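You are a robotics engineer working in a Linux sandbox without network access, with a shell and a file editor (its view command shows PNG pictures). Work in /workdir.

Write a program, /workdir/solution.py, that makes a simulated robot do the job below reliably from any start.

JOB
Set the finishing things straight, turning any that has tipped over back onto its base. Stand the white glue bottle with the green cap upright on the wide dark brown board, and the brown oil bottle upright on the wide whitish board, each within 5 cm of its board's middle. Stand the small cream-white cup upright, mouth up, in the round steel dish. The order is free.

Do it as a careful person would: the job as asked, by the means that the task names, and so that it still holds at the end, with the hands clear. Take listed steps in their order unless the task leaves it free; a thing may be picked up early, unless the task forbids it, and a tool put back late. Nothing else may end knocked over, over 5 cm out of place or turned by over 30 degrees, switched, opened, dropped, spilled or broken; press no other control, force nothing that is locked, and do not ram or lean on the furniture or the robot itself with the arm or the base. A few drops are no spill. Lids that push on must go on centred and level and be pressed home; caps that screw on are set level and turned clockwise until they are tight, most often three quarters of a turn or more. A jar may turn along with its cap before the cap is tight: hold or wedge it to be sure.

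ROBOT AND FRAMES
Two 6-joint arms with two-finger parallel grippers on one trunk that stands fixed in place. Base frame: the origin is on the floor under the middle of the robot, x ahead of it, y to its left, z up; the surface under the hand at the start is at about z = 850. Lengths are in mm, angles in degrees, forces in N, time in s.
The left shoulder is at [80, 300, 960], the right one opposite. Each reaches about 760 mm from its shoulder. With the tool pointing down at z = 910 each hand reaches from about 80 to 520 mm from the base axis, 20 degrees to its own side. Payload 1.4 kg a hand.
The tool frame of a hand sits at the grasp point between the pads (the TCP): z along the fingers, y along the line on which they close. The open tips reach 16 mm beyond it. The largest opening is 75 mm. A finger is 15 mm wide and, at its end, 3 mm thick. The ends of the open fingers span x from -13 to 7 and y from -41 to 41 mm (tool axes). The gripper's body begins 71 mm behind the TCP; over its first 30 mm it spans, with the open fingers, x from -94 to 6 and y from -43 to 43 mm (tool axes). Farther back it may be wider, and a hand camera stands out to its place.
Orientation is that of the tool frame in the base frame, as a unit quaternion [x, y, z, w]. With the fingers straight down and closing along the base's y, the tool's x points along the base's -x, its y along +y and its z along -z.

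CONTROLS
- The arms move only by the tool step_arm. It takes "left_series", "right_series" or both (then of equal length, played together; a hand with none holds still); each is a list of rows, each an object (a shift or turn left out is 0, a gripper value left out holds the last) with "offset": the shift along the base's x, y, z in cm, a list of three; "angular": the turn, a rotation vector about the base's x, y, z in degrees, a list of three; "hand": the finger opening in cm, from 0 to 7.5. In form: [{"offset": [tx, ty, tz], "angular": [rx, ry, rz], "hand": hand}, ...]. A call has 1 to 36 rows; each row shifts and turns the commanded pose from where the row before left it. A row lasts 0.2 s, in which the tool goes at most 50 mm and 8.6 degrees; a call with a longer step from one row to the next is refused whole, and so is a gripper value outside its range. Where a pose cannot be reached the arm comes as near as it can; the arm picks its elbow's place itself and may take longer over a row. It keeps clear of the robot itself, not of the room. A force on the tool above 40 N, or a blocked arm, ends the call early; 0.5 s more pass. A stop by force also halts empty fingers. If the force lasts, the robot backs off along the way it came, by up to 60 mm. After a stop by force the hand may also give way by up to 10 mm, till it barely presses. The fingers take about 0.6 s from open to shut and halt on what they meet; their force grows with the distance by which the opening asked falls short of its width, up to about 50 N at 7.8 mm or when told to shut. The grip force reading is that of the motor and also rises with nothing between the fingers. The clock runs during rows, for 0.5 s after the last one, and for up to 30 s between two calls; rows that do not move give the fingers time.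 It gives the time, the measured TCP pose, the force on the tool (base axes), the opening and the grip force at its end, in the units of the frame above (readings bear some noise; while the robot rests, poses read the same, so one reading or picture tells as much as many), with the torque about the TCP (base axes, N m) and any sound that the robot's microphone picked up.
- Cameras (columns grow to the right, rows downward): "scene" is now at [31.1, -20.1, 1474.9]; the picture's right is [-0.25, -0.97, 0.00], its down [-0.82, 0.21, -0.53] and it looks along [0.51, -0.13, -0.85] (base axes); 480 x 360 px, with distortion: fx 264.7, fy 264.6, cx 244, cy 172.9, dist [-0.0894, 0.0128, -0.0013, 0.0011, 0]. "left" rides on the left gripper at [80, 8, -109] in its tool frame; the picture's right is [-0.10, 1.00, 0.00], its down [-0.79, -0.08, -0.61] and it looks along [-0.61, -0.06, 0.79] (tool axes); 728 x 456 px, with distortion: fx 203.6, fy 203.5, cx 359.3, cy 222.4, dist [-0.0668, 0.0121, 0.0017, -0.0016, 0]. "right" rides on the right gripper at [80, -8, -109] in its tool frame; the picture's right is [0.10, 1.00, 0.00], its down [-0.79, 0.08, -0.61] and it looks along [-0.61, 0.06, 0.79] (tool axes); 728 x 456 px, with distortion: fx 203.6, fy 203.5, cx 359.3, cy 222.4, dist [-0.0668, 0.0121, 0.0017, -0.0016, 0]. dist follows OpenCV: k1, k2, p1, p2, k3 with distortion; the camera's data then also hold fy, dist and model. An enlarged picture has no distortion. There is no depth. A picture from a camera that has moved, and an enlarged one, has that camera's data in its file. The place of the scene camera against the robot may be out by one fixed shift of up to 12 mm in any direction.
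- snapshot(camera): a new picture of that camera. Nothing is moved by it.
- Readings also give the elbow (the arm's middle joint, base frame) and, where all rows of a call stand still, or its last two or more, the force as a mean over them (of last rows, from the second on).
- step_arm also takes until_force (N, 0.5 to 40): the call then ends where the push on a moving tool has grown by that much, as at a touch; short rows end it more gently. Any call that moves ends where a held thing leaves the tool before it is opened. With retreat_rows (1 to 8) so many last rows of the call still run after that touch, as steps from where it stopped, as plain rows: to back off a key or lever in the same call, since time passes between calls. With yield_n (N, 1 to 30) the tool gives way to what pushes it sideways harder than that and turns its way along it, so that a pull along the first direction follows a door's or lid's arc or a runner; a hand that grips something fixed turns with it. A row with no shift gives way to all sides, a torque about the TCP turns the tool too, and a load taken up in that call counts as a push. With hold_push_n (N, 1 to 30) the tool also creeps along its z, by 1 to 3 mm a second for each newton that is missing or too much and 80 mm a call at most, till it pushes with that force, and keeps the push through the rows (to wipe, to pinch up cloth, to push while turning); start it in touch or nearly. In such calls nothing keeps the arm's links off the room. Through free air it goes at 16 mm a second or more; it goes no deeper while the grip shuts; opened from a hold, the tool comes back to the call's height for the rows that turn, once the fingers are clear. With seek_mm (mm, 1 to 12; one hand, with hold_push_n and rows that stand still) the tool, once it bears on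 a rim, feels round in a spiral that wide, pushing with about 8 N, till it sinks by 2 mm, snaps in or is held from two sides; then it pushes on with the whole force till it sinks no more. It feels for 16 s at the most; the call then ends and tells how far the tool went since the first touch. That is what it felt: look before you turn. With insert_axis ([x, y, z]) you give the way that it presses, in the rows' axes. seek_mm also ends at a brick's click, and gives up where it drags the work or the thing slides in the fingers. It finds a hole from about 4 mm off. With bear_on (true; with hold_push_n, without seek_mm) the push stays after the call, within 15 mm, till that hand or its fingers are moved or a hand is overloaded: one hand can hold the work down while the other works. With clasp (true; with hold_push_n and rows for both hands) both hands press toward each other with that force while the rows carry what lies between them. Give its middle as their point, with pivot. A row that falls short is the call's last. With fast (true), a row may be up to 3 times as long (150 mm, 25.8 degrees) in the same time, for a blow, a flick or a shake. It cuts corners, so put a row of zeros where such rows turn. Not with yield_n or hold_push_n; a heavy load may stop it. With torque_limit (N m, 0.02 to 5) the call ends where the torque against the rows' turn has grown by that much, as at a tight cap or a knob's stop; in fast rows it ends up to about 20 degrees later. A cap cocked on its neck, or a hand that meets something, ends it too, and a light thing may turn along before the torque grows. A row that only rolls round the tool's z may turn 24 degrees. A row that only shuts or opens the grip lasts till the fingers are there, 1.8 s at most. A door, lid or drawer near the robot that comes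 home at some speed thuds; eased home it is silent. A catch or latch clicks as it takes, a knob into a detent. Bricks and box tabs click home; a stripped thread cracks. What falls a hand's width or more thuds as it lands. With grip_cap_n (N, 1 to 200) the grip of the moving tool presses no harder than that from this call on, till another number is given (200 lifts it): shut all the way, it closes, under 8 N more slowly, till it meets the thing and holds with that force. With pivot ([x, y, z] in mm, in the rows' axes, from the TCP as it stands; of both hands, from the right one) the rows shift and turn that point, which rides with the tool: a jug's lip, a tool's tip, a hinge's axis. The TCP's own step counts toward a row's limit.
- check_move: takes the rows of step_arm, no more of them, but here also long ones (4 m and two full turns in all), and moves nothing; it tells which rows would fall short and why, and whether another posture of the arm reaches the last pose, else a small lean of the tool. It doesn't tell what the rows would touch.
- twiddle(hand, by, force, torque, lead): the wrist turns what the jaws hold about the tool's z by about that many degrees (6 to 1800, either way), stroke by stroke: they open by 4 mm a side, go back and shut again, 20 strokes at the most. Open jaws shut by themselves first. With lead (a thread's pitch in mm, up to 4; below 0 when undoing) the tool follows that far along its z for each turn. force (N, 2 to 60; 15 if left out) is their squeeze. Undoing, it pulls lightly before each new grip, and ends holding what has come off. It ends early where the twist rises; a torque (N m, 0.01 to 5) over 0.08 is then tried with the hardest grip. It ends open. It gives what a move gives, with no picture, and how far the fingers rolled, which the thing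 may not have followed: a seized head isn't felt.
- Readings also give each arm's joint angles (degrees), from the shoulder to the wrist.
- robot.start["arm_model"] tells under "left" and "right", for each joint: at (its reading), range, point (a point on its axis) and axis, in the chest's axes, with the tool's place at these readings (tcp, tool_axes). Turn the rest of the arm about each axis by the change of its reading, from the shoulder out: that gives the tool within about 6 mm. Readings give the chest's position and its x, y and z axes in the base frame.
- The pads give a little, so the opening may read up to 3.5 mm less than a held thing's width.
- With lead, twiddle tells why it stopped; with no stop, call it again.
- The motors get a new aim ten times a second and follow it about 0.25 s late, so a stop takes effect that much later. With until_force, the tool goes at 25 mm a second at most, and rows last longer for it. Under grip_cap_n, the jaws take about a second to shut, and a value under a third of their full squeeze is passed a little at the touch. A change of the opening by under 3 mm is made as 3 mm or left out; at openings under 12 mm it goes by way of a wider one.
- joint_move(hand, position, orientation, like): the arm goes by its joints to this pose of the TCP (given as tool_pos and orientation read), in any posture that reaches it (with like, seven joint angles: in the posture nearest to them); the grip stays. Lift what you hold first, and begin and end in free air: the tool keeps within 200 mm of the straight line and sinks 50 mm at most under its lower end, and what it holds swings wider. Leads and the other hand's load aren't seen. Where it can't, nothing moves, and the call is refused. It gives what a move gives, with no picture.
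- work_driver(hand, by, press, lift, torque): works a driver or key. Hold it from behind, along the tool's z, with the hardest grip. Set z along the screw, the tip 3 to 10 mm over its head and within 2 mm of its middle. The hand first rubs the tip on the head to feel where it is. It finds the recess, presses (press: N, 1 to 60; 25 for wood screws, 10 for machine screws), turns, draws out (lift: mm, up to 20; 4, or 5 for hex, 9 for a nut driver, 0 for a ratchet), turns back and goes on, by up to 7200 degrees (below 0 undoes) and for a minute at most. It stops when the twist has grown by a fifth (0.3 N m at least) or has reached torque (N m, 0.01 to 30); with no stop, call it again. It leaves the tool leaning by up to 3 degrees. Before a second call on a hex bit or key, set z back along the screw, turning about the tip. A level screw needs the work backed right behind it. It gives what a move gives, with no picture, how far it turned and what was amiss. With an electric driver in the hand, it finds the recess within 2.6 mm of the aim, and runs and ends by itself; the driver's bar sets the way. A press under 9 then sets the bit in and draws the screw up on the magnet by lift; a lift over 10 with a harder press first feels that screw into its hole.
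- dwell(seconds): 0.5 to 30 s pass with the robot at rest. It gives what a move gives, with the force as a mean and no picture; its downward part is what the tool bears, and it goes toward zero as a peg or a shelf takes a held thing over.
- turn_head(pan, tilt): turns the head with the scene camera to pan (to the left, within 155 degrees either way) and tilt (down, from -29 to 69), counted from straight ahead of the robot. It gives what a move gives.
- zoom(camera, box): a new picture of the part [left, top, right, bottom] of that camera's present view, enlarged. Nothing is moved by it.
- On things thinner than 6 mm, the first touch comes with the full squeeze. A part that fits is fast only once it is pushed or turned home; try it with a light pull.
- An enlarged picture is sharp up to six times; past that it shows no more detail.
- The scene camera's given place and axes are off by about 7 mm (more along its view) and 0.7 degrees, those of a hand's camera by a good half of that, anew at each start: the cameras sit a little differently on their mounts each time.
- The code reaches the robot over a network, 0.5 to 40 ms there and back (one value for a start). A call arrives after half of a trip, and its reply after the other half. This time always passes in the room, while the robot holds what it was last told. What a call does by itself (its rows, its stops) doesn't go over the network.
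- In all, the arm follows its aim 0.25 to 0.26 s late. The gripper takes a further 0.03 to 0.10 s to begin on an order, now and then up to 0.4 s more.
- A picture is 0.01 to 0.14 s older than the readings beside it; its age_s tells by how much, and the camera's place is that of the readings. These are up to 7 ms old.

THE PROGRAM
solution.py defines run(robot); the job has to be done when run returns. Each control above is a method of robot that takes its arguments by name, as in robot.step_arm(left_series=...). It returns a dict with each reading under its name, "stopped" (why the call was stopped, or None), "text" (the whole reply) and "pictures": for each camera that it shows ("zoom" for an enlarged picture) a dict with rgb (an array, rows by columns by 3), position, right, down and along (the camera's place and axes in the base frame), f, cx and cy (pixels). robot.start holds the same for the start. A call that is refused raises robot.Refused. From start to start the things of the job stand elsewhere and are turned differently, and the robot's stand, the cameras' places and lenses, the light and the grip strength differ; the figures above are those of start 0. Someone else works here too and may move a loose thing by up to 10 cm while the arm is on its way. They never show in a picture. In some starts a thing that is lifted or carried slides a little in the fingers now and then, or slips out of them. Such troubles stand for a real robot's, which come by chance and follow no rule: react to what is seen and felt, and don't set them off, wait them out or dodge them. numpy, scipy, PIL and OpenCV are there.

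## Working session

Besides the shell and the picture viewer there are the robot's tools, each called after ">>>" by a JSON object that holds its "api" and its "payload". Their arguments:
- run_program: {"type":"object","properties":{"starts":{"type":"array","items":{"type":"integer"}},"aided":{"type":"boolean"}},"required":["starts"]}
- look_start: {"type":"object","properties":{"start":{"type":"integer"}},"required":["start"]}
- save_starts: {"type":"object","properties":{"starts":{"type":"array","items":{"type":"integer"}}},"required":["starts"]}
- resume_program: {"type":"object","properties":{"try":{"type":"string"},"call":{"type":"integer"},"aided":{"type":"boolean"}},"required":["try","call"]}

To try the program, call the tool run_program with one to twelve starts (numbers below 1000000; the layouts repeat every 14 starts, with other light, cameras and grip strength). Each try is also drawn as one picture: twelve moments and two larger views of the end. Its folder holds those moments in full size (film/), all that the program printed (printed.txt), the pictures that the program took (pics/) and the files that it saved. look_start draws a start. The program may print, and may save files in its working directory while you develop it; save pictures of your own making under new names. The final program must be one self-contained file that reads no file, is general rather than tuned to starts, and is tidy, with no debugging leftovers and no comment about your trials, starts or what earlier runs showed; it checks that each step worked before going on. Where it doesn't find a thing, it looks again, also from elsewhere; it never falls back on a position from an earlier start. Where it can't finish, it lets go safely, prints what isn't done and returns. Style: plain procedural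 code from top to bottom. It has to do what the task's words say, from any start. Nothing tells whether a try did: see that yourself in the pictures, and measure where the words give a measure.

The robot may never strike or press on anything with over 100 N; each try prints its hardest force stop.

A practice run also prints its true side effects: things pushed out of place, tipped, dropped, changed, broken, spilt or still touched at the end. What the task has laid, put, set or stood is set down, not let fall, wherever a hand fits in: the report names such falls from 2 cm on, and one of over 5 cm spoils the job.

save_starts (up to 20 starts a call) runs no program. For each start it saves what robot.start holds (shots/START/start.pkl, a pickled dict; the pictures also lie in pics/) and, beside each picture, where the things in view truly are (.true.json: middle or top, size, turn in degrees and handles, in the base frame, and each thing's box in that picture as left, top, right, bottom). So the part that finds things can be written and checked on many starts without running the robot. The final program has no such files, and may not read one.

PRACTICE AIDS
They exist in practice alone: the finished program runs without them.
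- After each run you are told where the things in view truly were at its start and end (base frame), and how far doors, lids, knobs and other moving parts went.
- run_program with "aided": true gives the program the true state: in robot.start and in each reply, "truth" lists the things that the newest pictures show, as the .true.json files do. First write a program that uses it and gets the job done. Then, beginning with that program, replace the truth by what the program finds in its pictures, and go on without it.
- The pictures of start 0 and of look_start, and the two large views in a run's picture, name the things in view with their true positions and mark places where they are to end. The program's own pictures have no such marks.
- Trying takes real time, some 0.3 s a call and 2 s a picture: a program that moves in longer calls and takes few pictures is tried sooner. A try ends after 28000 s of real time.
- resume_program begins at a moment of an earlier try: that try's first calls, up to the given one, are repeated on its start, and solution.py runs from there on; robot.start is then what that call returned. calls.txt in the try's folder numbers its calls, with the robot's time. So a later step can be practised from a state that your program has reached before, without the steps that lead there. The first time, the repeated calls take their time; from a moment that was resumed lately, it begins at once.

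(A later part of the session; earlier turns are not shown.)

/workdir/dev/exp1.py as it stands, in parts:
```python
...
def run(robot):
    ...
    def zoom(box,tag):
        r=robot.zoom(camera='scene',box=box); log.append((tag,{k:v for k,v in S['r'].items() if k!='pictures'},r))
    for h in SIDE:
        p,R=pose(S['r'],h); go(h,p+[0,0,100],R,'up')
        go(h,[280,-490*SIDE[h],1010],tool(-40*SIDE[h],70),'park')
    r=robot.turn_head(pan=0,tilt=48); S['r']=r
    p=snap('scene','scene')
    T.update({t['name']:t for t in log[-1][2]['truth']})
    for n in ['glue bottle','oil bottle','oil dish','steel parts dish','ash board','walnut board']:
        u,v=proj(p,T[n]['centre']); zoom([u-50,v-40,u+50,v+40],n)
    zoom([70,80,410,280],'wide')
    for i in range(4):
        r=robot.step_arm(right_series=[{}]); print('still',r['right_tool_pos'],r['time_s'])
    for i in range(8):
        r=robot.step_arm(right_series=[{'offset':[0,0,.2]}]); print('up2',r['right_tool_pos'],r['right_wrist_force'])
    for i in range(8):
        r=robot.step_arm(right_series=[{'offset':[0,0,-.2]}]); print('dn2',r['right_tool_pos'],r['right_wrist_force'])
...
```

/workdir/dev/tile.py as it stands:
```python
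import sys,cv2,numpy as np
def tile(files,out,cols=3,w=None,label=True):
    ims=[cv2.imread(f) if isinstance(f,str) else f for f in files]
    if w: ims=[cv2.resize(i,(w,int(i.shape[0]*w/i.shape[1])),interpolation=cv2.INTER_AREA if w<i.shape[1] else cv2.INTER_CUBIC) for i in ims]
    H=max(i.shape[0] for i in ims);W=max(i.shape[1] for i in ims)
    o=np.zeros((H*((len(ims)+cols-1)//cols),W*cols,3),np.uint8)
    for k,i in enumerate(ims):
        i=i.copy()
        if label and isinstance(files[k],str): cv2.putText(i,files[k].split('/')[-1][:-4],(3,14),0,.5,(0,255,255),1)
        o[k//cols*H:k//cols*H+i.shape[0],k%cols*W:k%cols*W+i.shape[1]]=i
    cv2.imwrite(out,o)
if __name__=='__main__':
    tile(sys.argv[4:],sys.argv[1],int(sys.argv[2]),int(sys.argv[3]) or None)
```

View /workdir/dev/t.png

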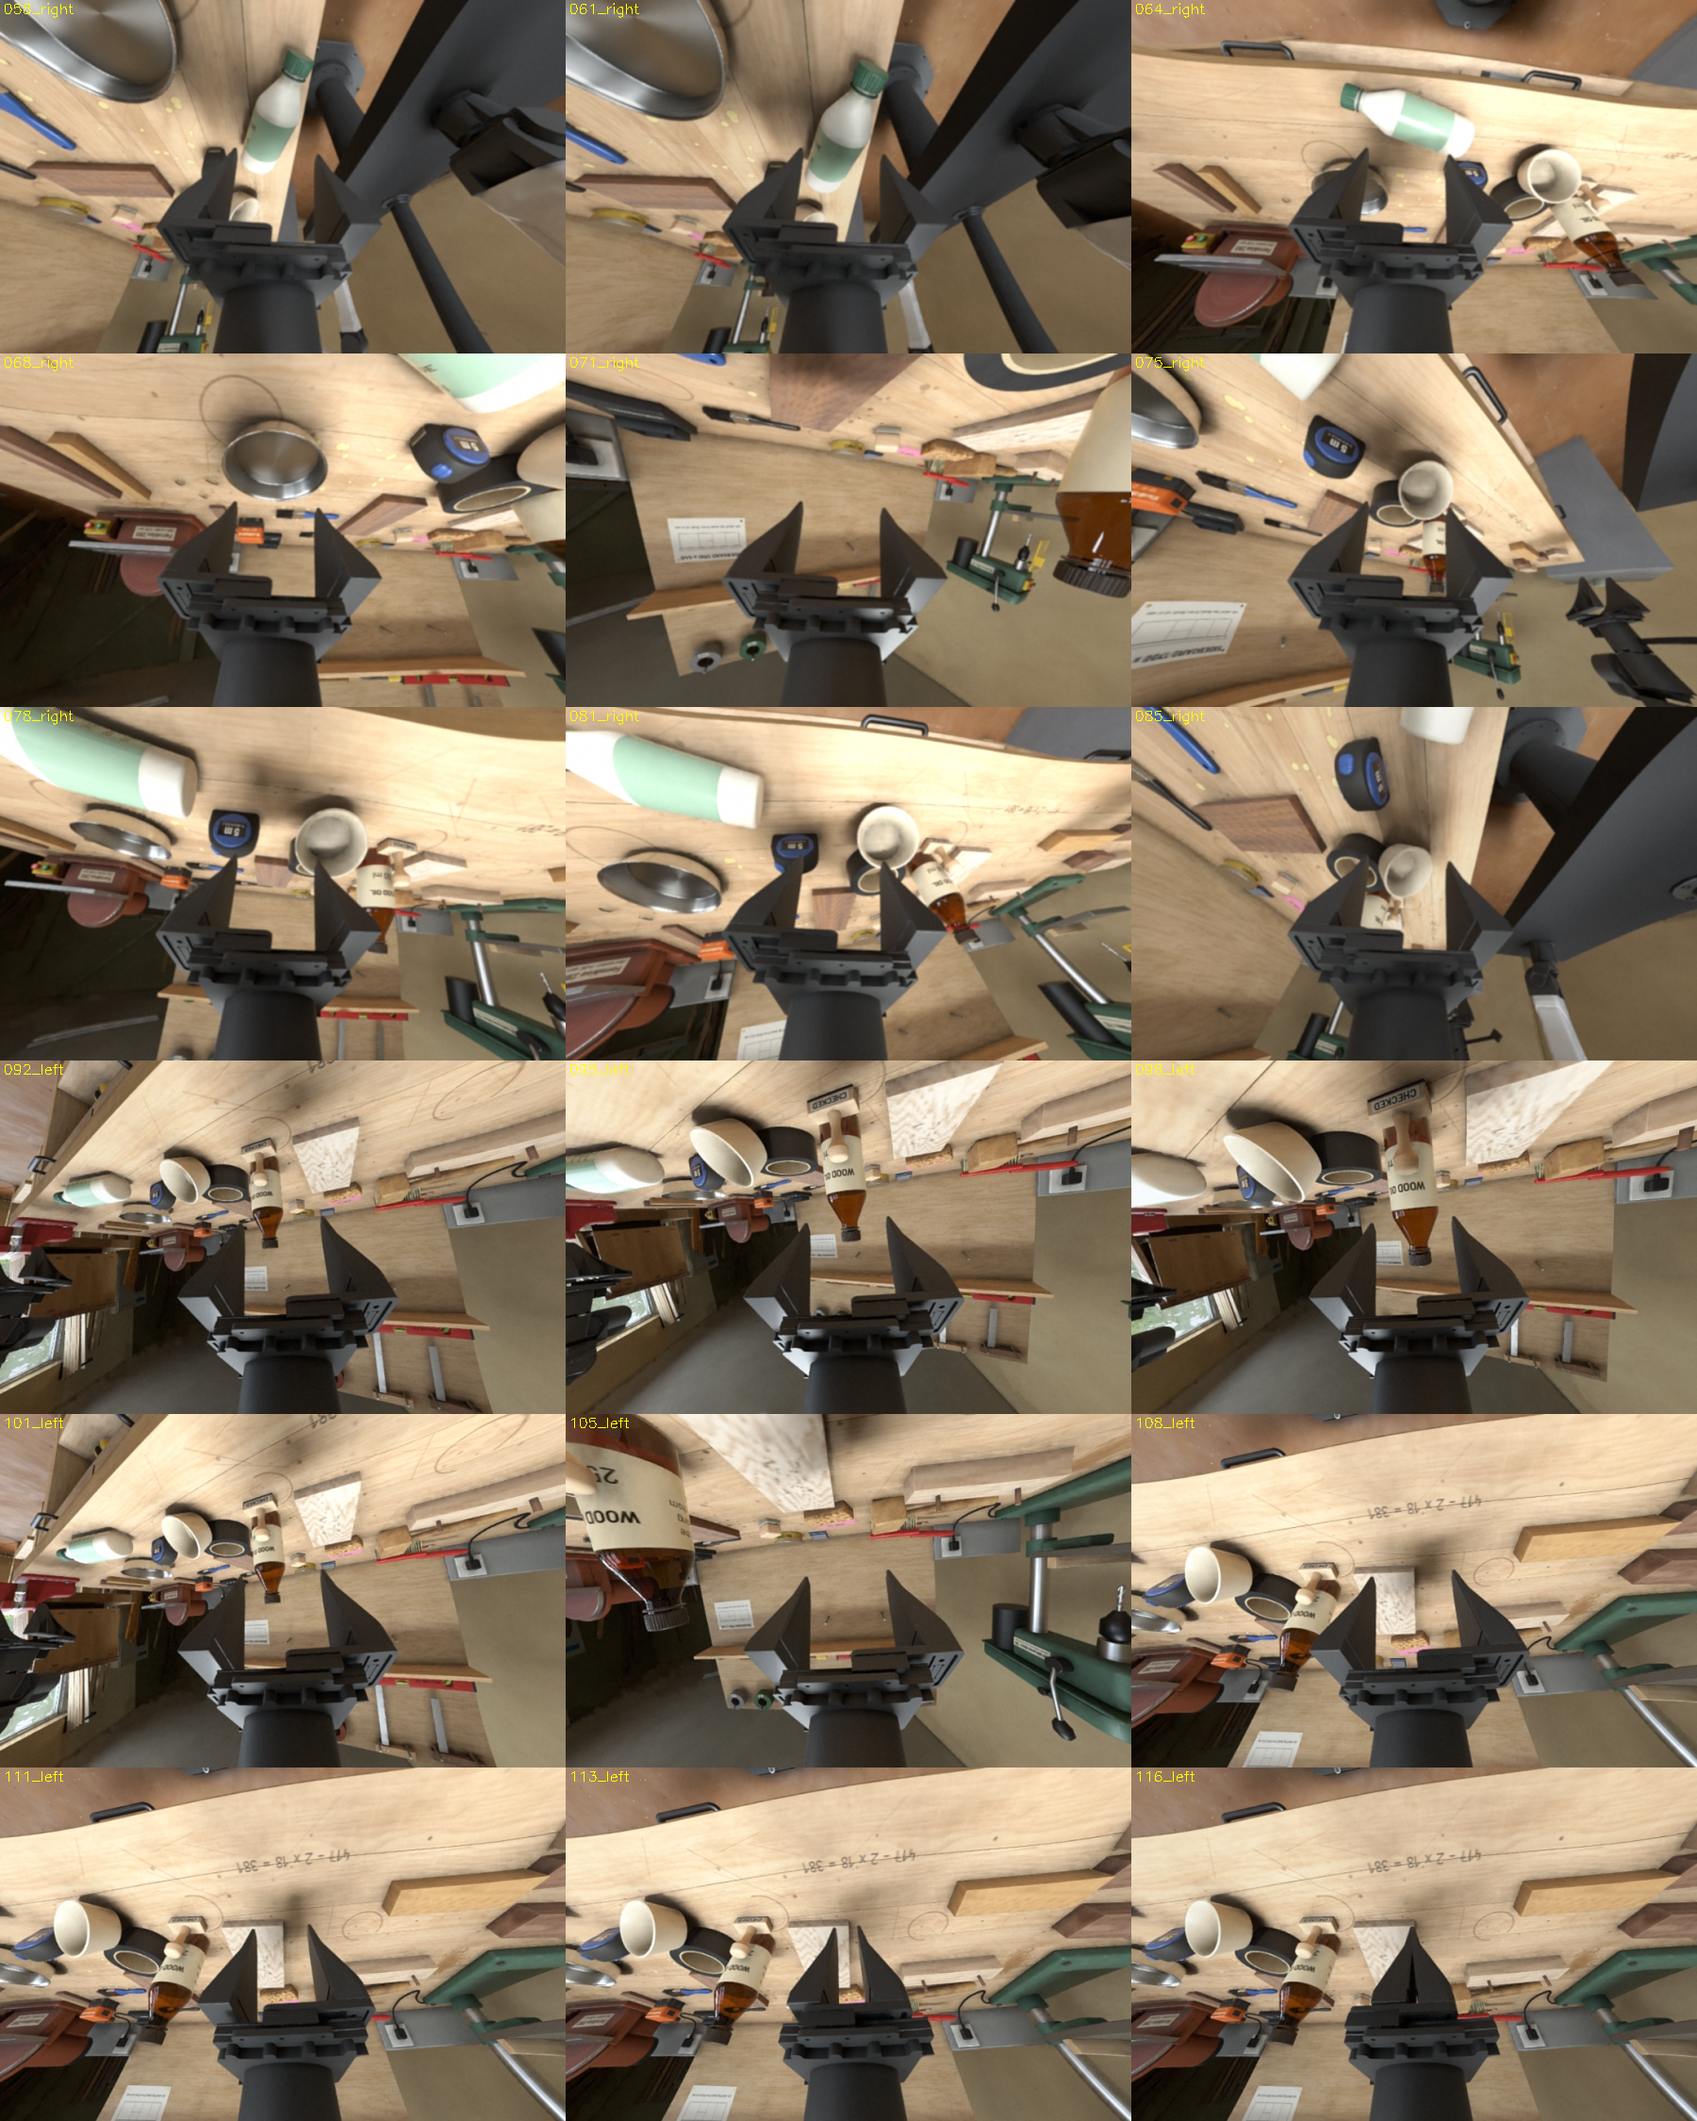

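View /workdir/dev/t2.png

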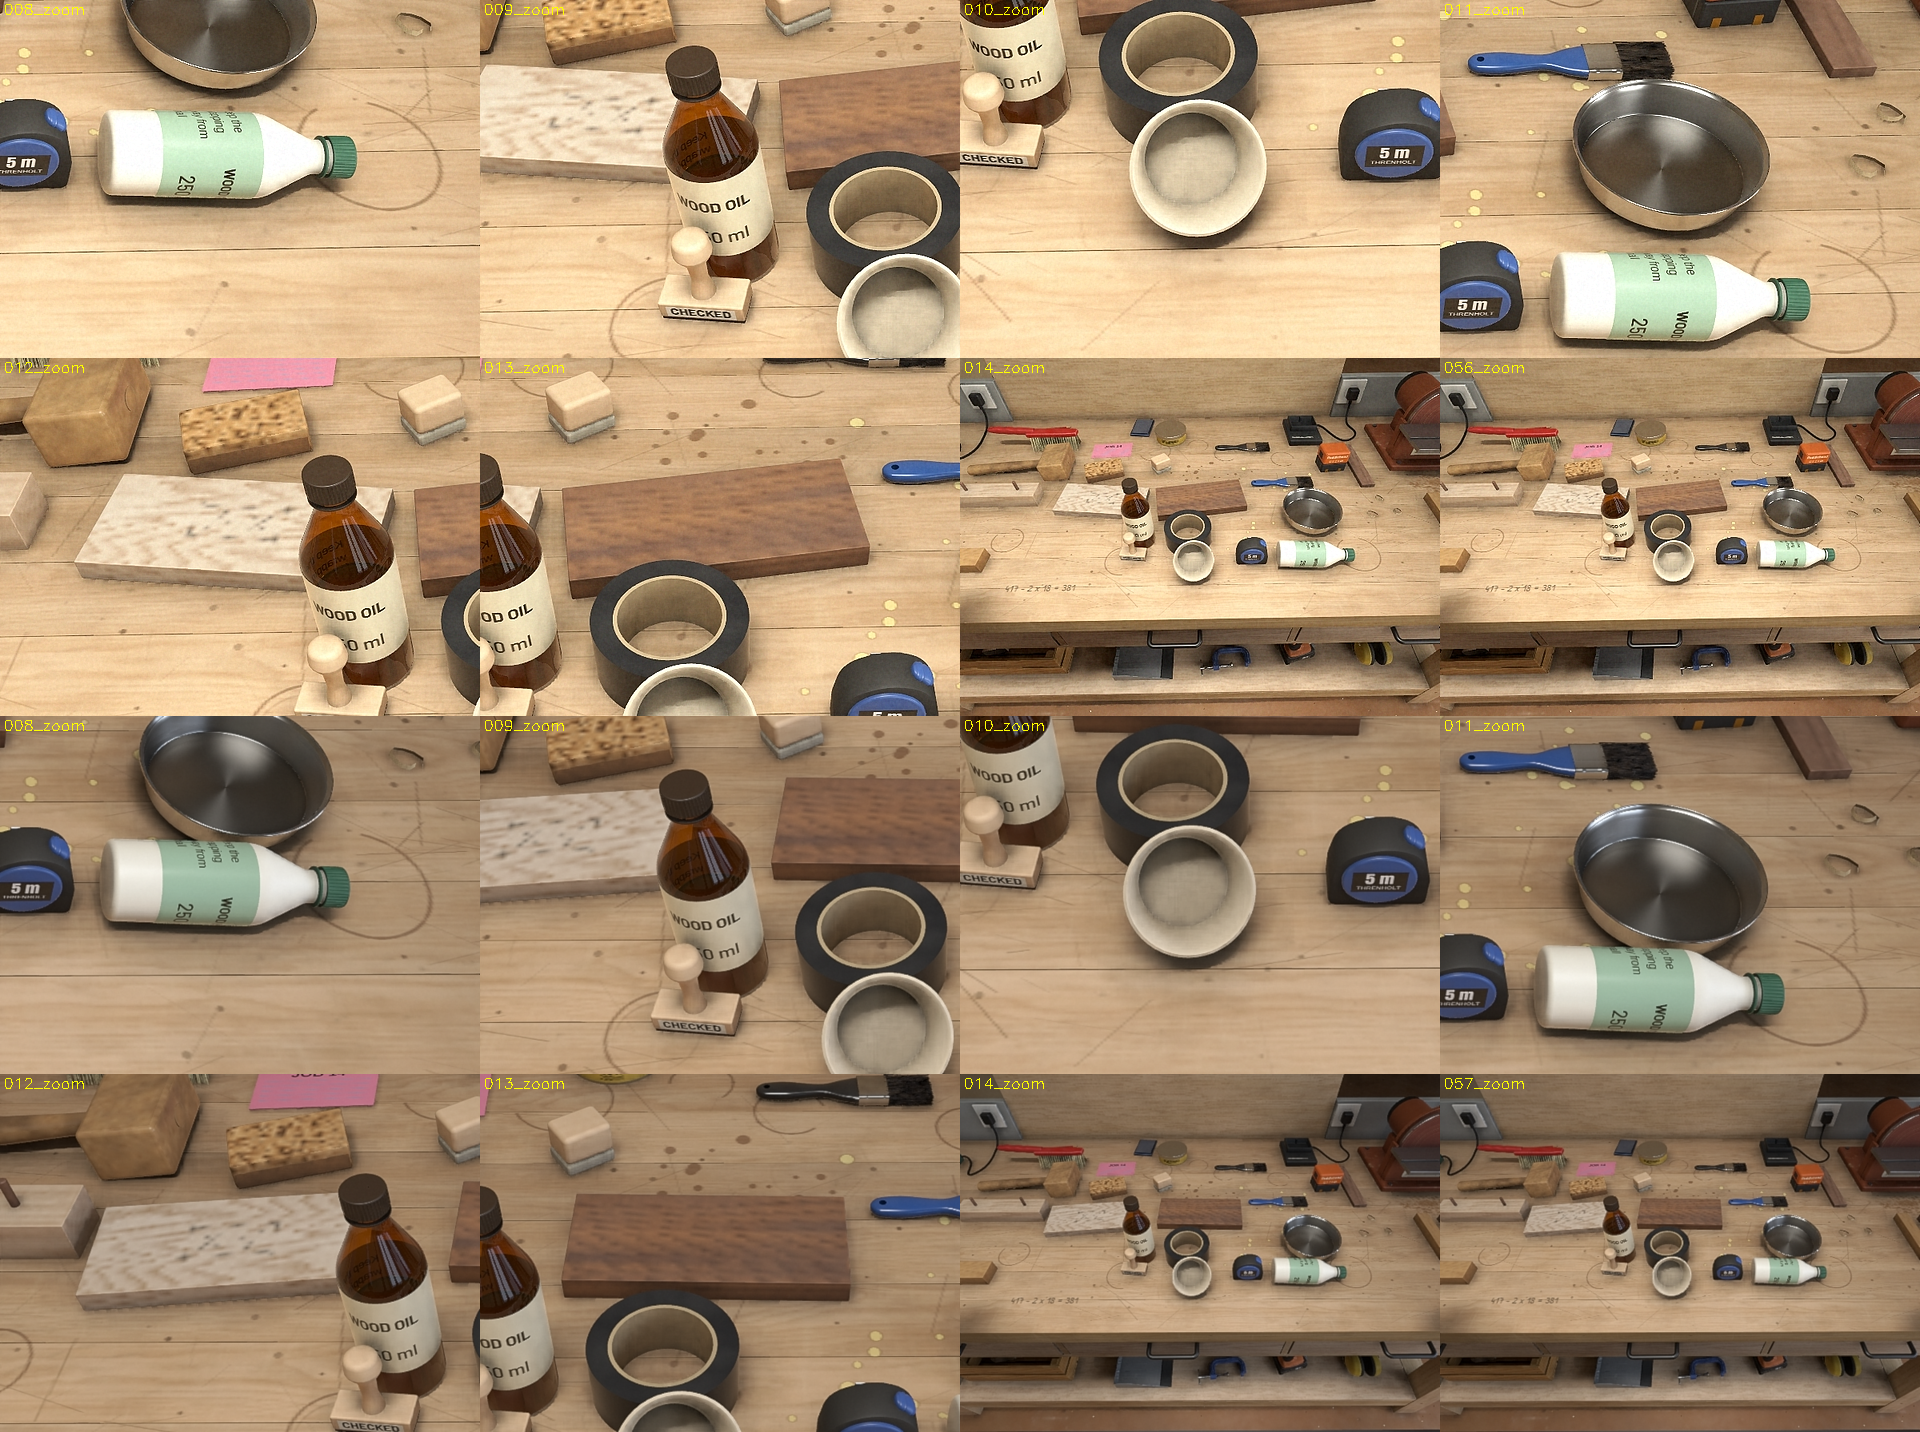

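```bash
cd /workdir; cat > dev/geo.py <<'E'
import numpy as np,cv2,pickle
from scipy.spatial.transform import Rotation as Rot
from scipy.optimize import least_squares
from scipy.ndimage import map_coordinates
def unit(v): return v/np.linalg.norm(v,axis=-1,keepdims=True)
def project(c,X):
    d=(X-c['position'])@np.array([c['right'],c['down'],c['along']]).T
    z=np.maximum(d[...,2],1e-3);x=d[...,0]/z;y=d[...,1]/z
    if 'dist' in c:
        k1,k2,p1,p2,_=c['dist'];r=x*x+y*y;g=1+k1*r+k2*r*r
        x,y=x*g+2*p1*x*y+p2*(r+2*x*x),y*g+p1*(r+2*y*y)+2*p2*x*y
    return np.stack([c['cx']+c['f']*x,c['cy']+c.get('fy',c['f'])*y],-1)
def moved(c,t,w):
    R=Rot.from_rotvec(w,degrees=True).as_matrix();d=dict(c)
    d['position']=c['position']+t
    for k in['right','down','along']: d[k]=R@c[k]
    return d
def rev_contour(prof,rings,P,A,C,step=5):
    d=C-P;H=d@A;u=d-H*A;D=np.linalg.norm(u);u/=D;v=np.cross(A,u)
    X=[];T=[]
    for (h0,r0),(h1,r1) in zip(prof[:-1],prof[1:]):
        if h1-h0<4: continue
        s=(r1-r0)/(h1-h0);c=(r0+s*(H-h0))/D
        if abs(c)>=1: continue
        for sg in(1,-1):
            e=c*u+sg*np.sqrt(1-c*c)*v
            for f in np.linspace(.12,.88,6): X.append(P+(h0+f*(h1-h0))*A+(r0+f*(r1-r0))*e);T.append(A+s*e)
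    for h,r,a0,a1 in rings:
        for a in np.radians(np.linspace(a0,a1,int(abs(a1-a0)/12)+1)):
            X.append(P+h*A+r*(np.cos(a)*u+np.sin(a)*v));T.append(-np.sin(a)*u+np.cos(a)*v)
    return np.array(X),unit(np.array(T))
def draw(c,Xs,scale=3,crop=None):
    im=cv2.resize(c['rgb'][:,:,::-1].copy(),None,fx=scale,fy=scale,interpolation=cv2.INTER_CUBIC)
    pts=(project(c,Xs)+.5)*scale-.5
    for p in pts: cv2.circle(im,(int(round(p[0])),int(round(p[1]))),2,(0,0,255),-1)
    if crop:
        a=np.maximum(pts.min(0)-crop,0).astype(int);b=(pts.max(0)+crop).astype(int);im=im[a[1]:b[1],a[0]:b[0]]
    return im
def getpic(e): return list(e[2]['pictures'].values())[0]
E
cat > dev/t2.py <<'E'
import sys;sys.path.insert(0,'dev')
from geo import *
from tile import tile
L=pickle.load(open('runs/003_start0/log.pkl','rb'));E={e[0]:e for e in L}
ims=[]
for n,b in [('glue bottle',(90,70,400,230)),('oil bottle',(120,30,330,320)),('oil dish',(150,70,340,260)),('steel parts dish',(110,80,370,280))]:
    im=getpic(E[n])['rgb'][:,:,::-1]
    im=cv2.resize(im,None,fx=2,fy=2,interpolation=cv2.INTER_CUBIC); ims.append(im)
for n in ['o1','o2']:
    im=getpic(E[n])['rgb'][:,:,::-1][0:280,80:455]
    ims.append(cv2.resize(im,None,fx=2.56,fy=2.56,interpolation=cv2.INTER_CUBIC))
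tile(ims,'dev/t.png',2)
E
python3 dev/t2.py
```

```text
(no output)
```

View /workdir/dev/t.png

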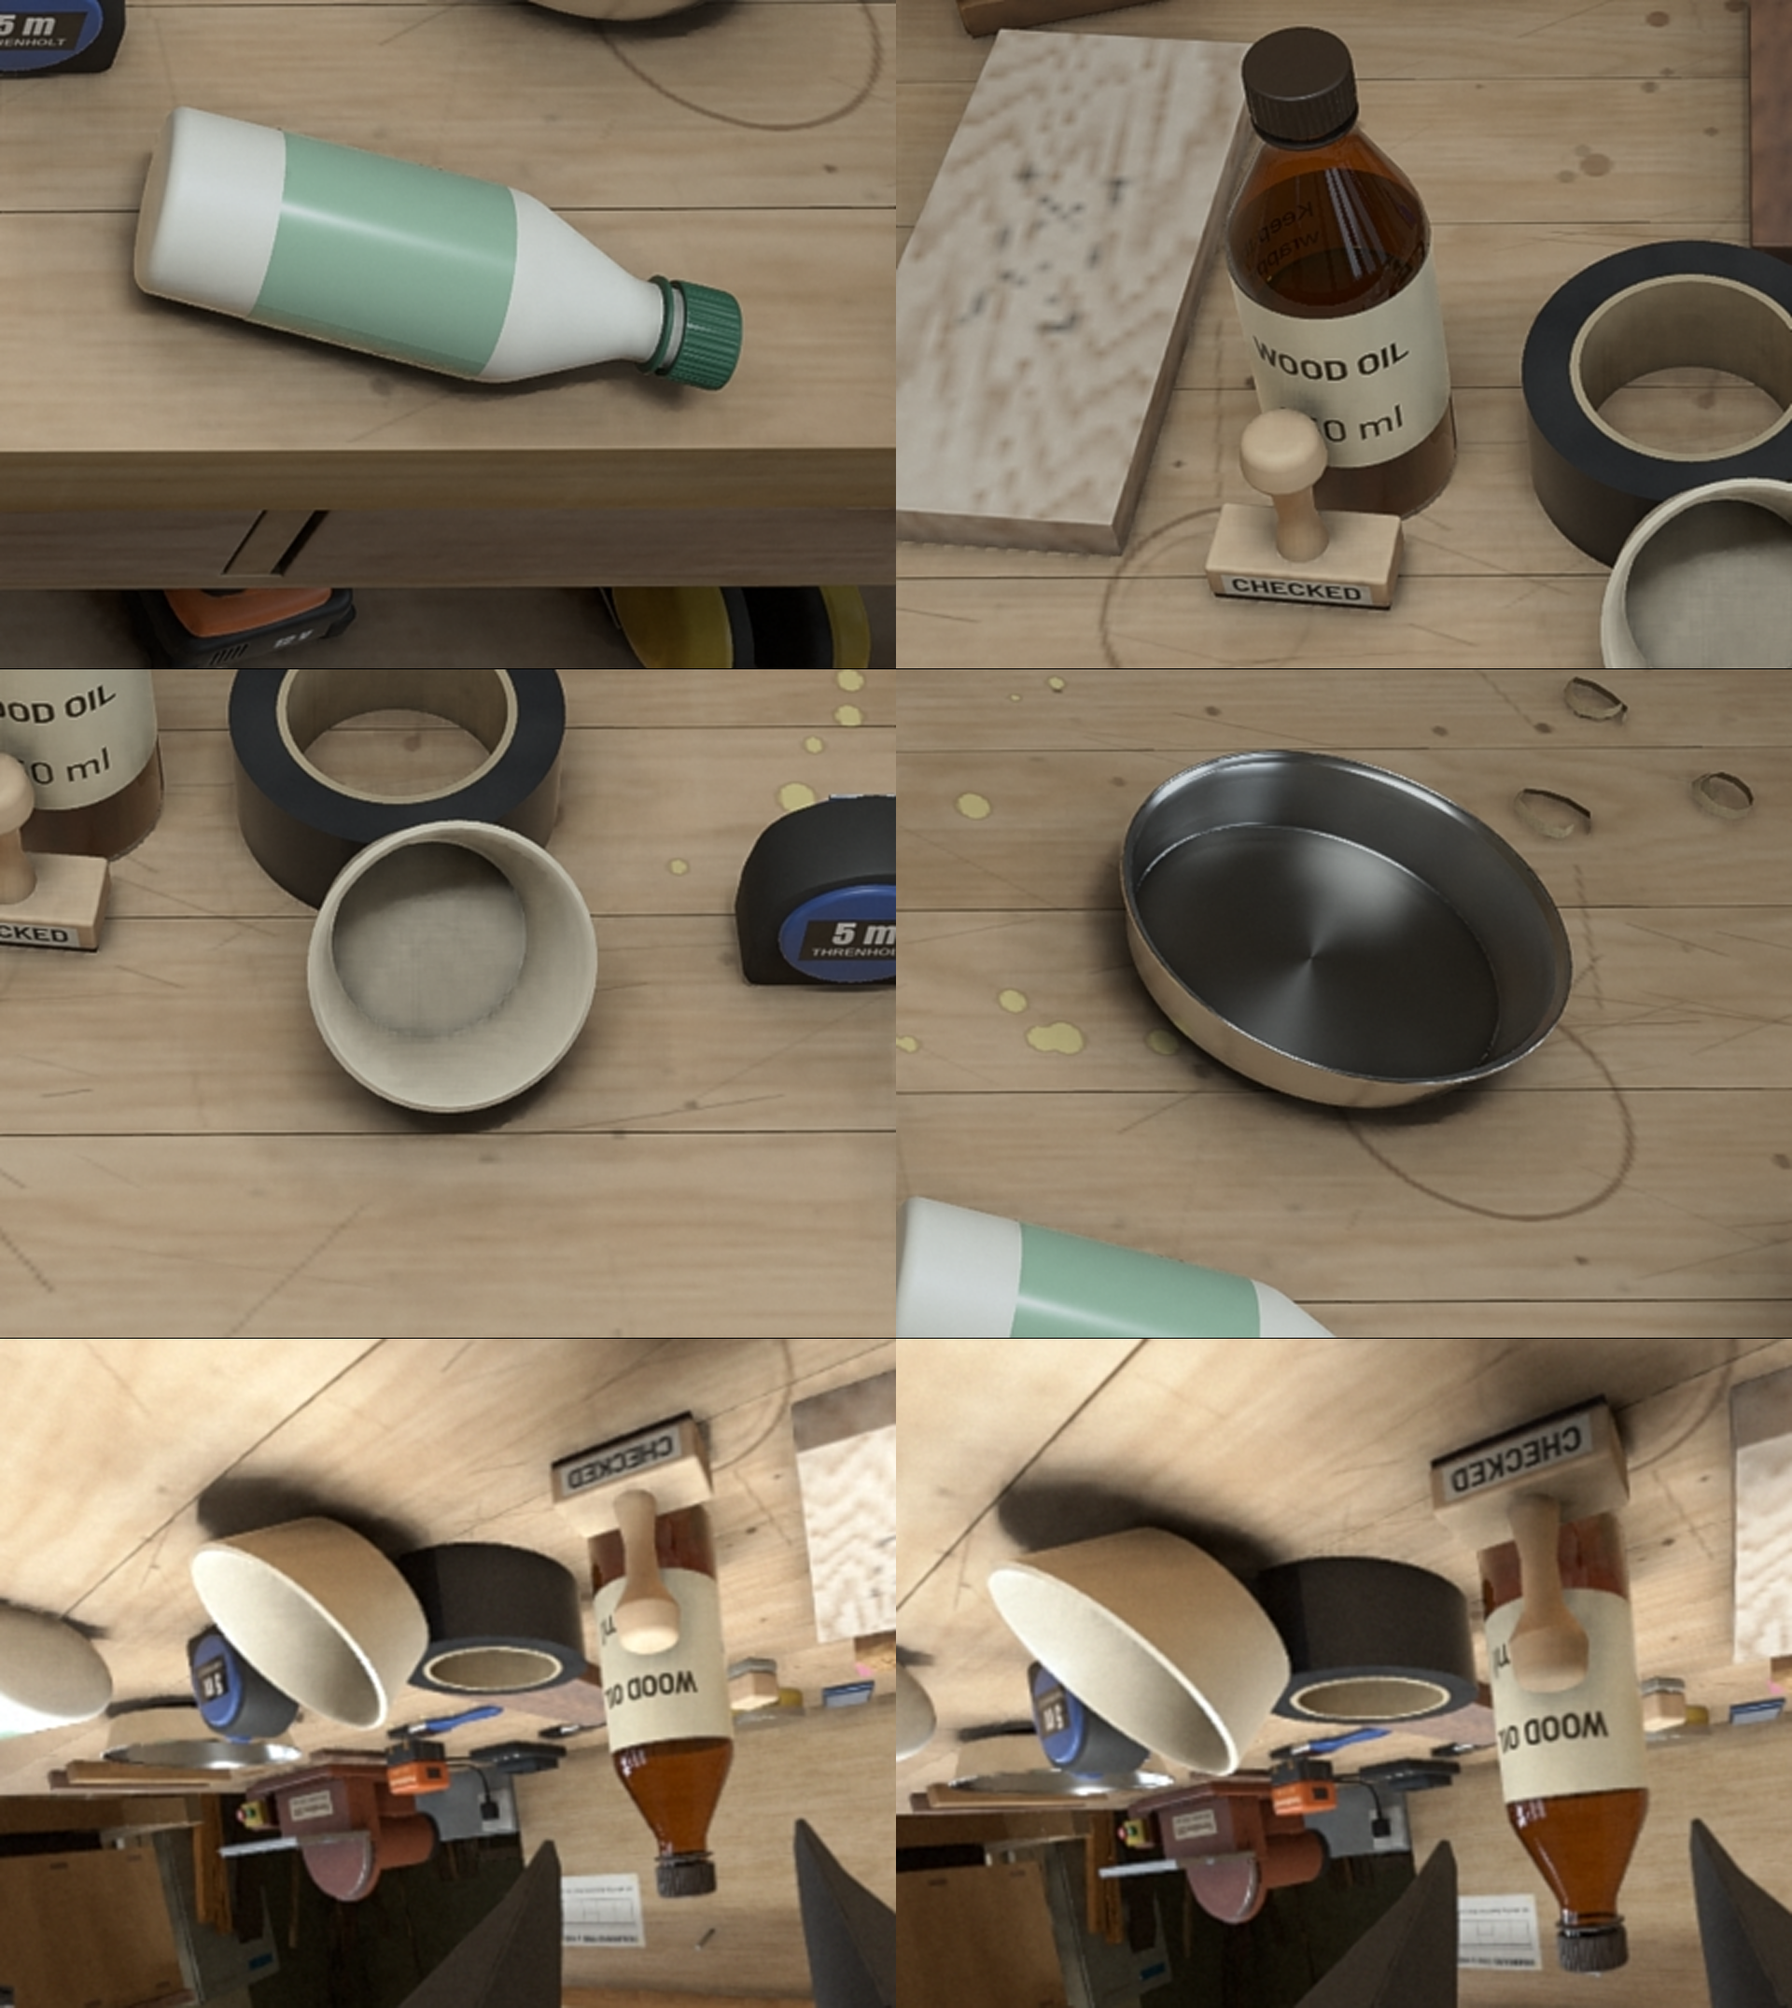

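```bash
cd /workdir; cat > dev/fit0.py <<'E'
import sys;sys.path.insert(0,'dev')
from geo import *
ROUND=np.stack([np.cos(np.arange(36)*np.pi/18),np.sin(np.arange(36)*np.pi/18)],1)
def box(a,b): return np.array([[a,b],[-a,b],[-a,-b],[a,-b]])/2
def loft(outline,profile):
    V=np.array([[(r*x,r*y,h) for x,y in outline] for h,r,_ in profile],float)
    W=np.roll(V,-1,1)
    N=unit(np.cross(W[1:]-V[:-1],V[1:]-W[:-1]))
    paint=[c for _,_,c in profile[1:]]
    X=[];T=[];A=[];B=[];F=[]
    def edge(a,b,na,nb,marked):
        n=max(1,round(np.linalg.norm(b-a)/5))
        for f in (np.arange(n)+.5)/n:
            X.append(a+f*(b-a));T.append(unit(b-a));A.append(na);B.append(nb);F.append(marked or na@nb<.6)
    for i in range(len(profile)-1):
        for j in range(len(outline)):
            if i: edge(V[i,j],W[i,j],N[i-1,j],N[i,j],paint[i]!=paint[i-1])
            if abs(profile[i+1][0]-profile[i][0])>2: edge(V[i,j],V[i+1,j],N[i,j-1],N[i,j],False)
    tri=np.concatenate([np.stack([V[:-1],W[:-1],W[1:]],2),np.stack([V[:-1],W[1:],V[1:]],2)]).reshape(-1,3,3)
    return dict(X=np.array(X),T=np.array(T),A=np.array(A),B=np.array(B),F=np.array(F),tri=tri,mid=np.array([0,0,max(h for h,_,_ in profile)/2]))
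def hidden(X,eye,tri):
    a,b,c=(tri-eye).transpose(1,0,2)
    n=np.cross(b-a,c-a);k=(n*a).sum(1);f=k<-1e-6
    a,b,c,n,k=a[f],b[f],c[f],n[f],k[f]
    d=X-eye; d=d-3*unit(d)
    return ((d@np.cross(a,b).T<0)&(d@np.cross(b,c).T<0)&(d@np.cross(c,a).T<0)&(d@n.T<k)).any(1)
def contour(m,p,R,c):
    eye=(c['position']-p)@R; d=eye-m['X']
    a=(d*m['A']).sum(1)>0;b=(d*m['B']).sum(1)>0
    i=np.flatnonzero((a!=b)|(a&m['F']))
    i=i[~hidden(m['X'][i],eye,m['tri'])]
    return m['X'][i]@R.T+p,m['T'][i]@R.T
def prep(c):
    L=np.log(cv2.GaussianBlur(c['rgb'].astype(np.float32),(0,0),.8)+25)
    c['feat']=np.dstack([L[...,1],3*(L[...,0]-L[...,1]),3*(L[...,1]-L[...,2])]);return c
def sample(img,uv):
    uv=uv.astype(np.float32)
    return cv2.remap(img,uv[...,0],uv[...,1],cv2.INTER_LINEAR,borderMode=cv2.BORDER_REPLICATE)
def match(c,X,T,s):
    uv=project(c,X);t=unit(project(c,X+.1*T)-uv);n=np.stack([-t[:,1],t[:,0]],1)
    k=np.arange(-np.ceil(3*s)-1,np.ceil(3*s)+1.1,.5)
    P=uv[:,None]+k[None,:,None]*n[:,None]
    F=(sample(c['feat'],P+t[:,None])+sample(c['feat'],P-t[:,None]))/2
    g=np.linalg.norm(F[:,4:]-F[:,:-4],axis=2);k=k[2:-2]
    peak=np.zeros_like(g);peak[:,1:-1]=(g[:,1:-1]>=g[:,2:])&(g[:,1:-1]>g[:,:-2])
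    w=peak*g**2/(g**2+.15**2)*np.exp(-k**2/(2*s*s))
    h,wd=c['rgb'].shape[:2]
    ok=(uv[:,0]>2)&(uv[:,1]>2)&(uv[:,0]<wd-3)&(uv[:,1]<h-3)&((X-c['position'])@c['along']>.3*np.linalg.norm(X-c['position'],axis=1))
    if 'mask' in c: ok&=sample(c['mask'],uv[None])[0]<.5
    return uv,n,(w*k).sum(1)/(w.sum(1)+1e-9),w.max(1)*ok,ok
def shift(X,d,o): return (X-o)@Rot.from_rotvec(d[3:],degrees=True).as_matrix().T+o+d[:3]
def refine(c,items,o,sig,scales=(8,6,5,4,3,3,2,2,1.5,1.2,1,1),d=None):
    d=np.zeros(6) if d is None else np.array(d,float)
    for s in scales:
        Q=Rot.from_rotvec(d[3:],degrees=True).as_matrix()
        XT=[contour(m,shift(p,d,o),Q@R,c) for m,p,R in items]
        X=np.vstack([a for a,b in XT]);T=np.vstack([b for a,b in XT])
        uv,n,e,w,ok=match(c,X,T,s)
        J=np.stack([((project(c,shift(X,np.eye(6)[i]*.1,o+d[:3]))-uv)*n).sum(1)/.1 for i in range(6)],1)
        w2=w/(4*s*s)
        d=d+np.linalg.solve((J.T*w2)@J+np.diag(1/np.square(sig)),(J.T*w2)@e-d/np.square(sig))
    return d,w.sum()/max(ok.sum(),1),X[ok]
SH=dict(
glue=[(0,0,0),(0,26,'w'),(4,30,'w'),(40,30,'w'),(108,30,'g'),(114,28.5,'w'),(143,13,'w'),(151,12,'w'),(151,15,'c'),(171.5,15,'c'),(171.5,0,'c')],
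oil=[(0,0,0),(0,29,'b'),(3,32,'b'),(42,32,'b'),(120,32,'l'),(126,31,'b'),(162,13,'b'),(172,13,'b'),(172,16,'c'),(191,16,'c'),(191,0,'c')],
cup=[(0,0,0),(0,35,'c'),(46,44,'c'),(46,41,'c'),(4,32,'c'),(4,0,'c')],
dish=[(0,0,0),(0,64,'s'),(40,73,'s'),(40,71,'s'),(3,63,'s'),(3,0,'s')],
roll=[(0,38,0),(0,57.5,'k'),(48,57.5,'k'),(48,41,'k'),(48,38,'t'),(0,38,'t')])
def models(SH=SH):
    M={k:loft(ROUND,v) for k,v in SH.items()}
    M['walnut']=loft(box(240,110),[(0,0,0),(0,1,'w'),(22,1,'w'),(22,0,'w')])
    M['ash']=loft(box(240,110),[(0,0,0),(0,1,'w'),(20,1,'w'),(20,0,'w')])
    return M
NAMES={'glue':'glue bottle','oil':'oil bottle','cup':'oil dish','dish':'steel parts dish','roll':'duct tape','walnut':'walnut board','ash':'ash board'}
def frame(a):
    a=unit(np.array(a,float));return Rot.align_vectors([a],[[0,0,1]])[0].as_matrix()
def true_poses(things):
    T={t['name']:t for t in things};out={}
    for k,n in NAMES.items():
        if n not in T: continue
        t=T[n];c=np.array(t['centre']);R=Rot.from_euler('z',t['yaw'],degrees=True).as_matrix()
        if k in('glue','oil') and t['tilt']>2:
            l=[np.array(x['centre']) for x in things if x['name']=='lid' and 70<np.linalg.norm(x['centre']-c)<95]
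            R=frame(l[0]-c) if l else R@Rot.from_euler('x',t['tilt'],degrees=True).as_matrix()
        if k=='cup' and t['tilt']>2: R=R@Rot.from_euler('x',t['tilt'],degrees=True).as_matrix()
        out[k]=(c-R[:,2]*t['size'][2]/2,R)
    return out
E
cat > dev/t3.py <<'E'
import sys;sys.path.insert(0,'dev')
from fit0 import *
from tile import tile
M=models()
L=pickle.load(open('runs/003_start0/log.pkl','rb'));E={e[0]:e for e in L}
TP=true_poses(E['scene'][2]['truth']);print({k:(v[0].round(),v[1][:,2].round(2)) for k,v in TP.items()})
ims=[]
for k,n in list(NAMES.items())+[('oil','o2'),('cup','o2'),('glue','g3'),('cup','a2'),('dish','d1')]:
    if k=='roll': n='oil dish'
    c=prep(getpic(E[n]));p,R=TP[k];o=p+R@M[k]['mid']
    best=None
    for dx in(-15,0,15):
        for dy in (-15,0,15):
            r=refine(c,[(M[k],p,R)],o,[15,15,8,3,3,3],d=[dx,dy,0,0,0,0])
            if best is None or r[1]>best[1]: best=r
    print(k,n,best[0].round(1),round(best[1],2))
    im=draw(c,best[2],3,20); f=min(600/im.shape[1],500/im.shape[0]); ims.append(cv2.resize(im,None,fx=f,fy=f,interpolation=cv2.INTER_AREA))
tile(ims,'dev/t.png',3)
E
time python3 dev/t3.py
```

```text
{'glue': (array([ 372., -192.,  880.]), array([-0.3 , -0.95,  0.  ])), 'oil': (array([514., 105., 850.]), array([ 0., -0.,  1.])), 'cup': (array([439., -22., 875.]), array([-0.72, -0.06,  0.69])), 'dish': (array([ 513., -377.,  850.]), array([0., 0., 1.])), 'walnut': (array([714., -91., 850.]), array([0., 0., 1.])), 'ash': (array([596., 229., 850.]), array([ 0., -0.,  1.]))}
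glue glue bottle [ 6.2  4.1 19.2 -5.2  1.7 -2.7] 0.52
oil oil bottle [ 4.8  3.  14.  -0.2 -0.9 -0.4] 0.39
cup oil dish [ 8.8  0.9 11.1  0.2  0.5  0.5] 0.25
dish steel parts dish [10.3 -4.1 17.5 -2.7 -1.5 -0.5] 0.41Traceback (most recent call last):
  File "/workdir/dev/t3.py", line 10, in <module>
    c=prep(getpic(E[n]));p,R=TP[k];o=p+R@M[k]['mid']
                             ~~^^^
KeyError: 'roll'

real	0m1.196s
user	0m1.077s
sys	0m0.133s
```

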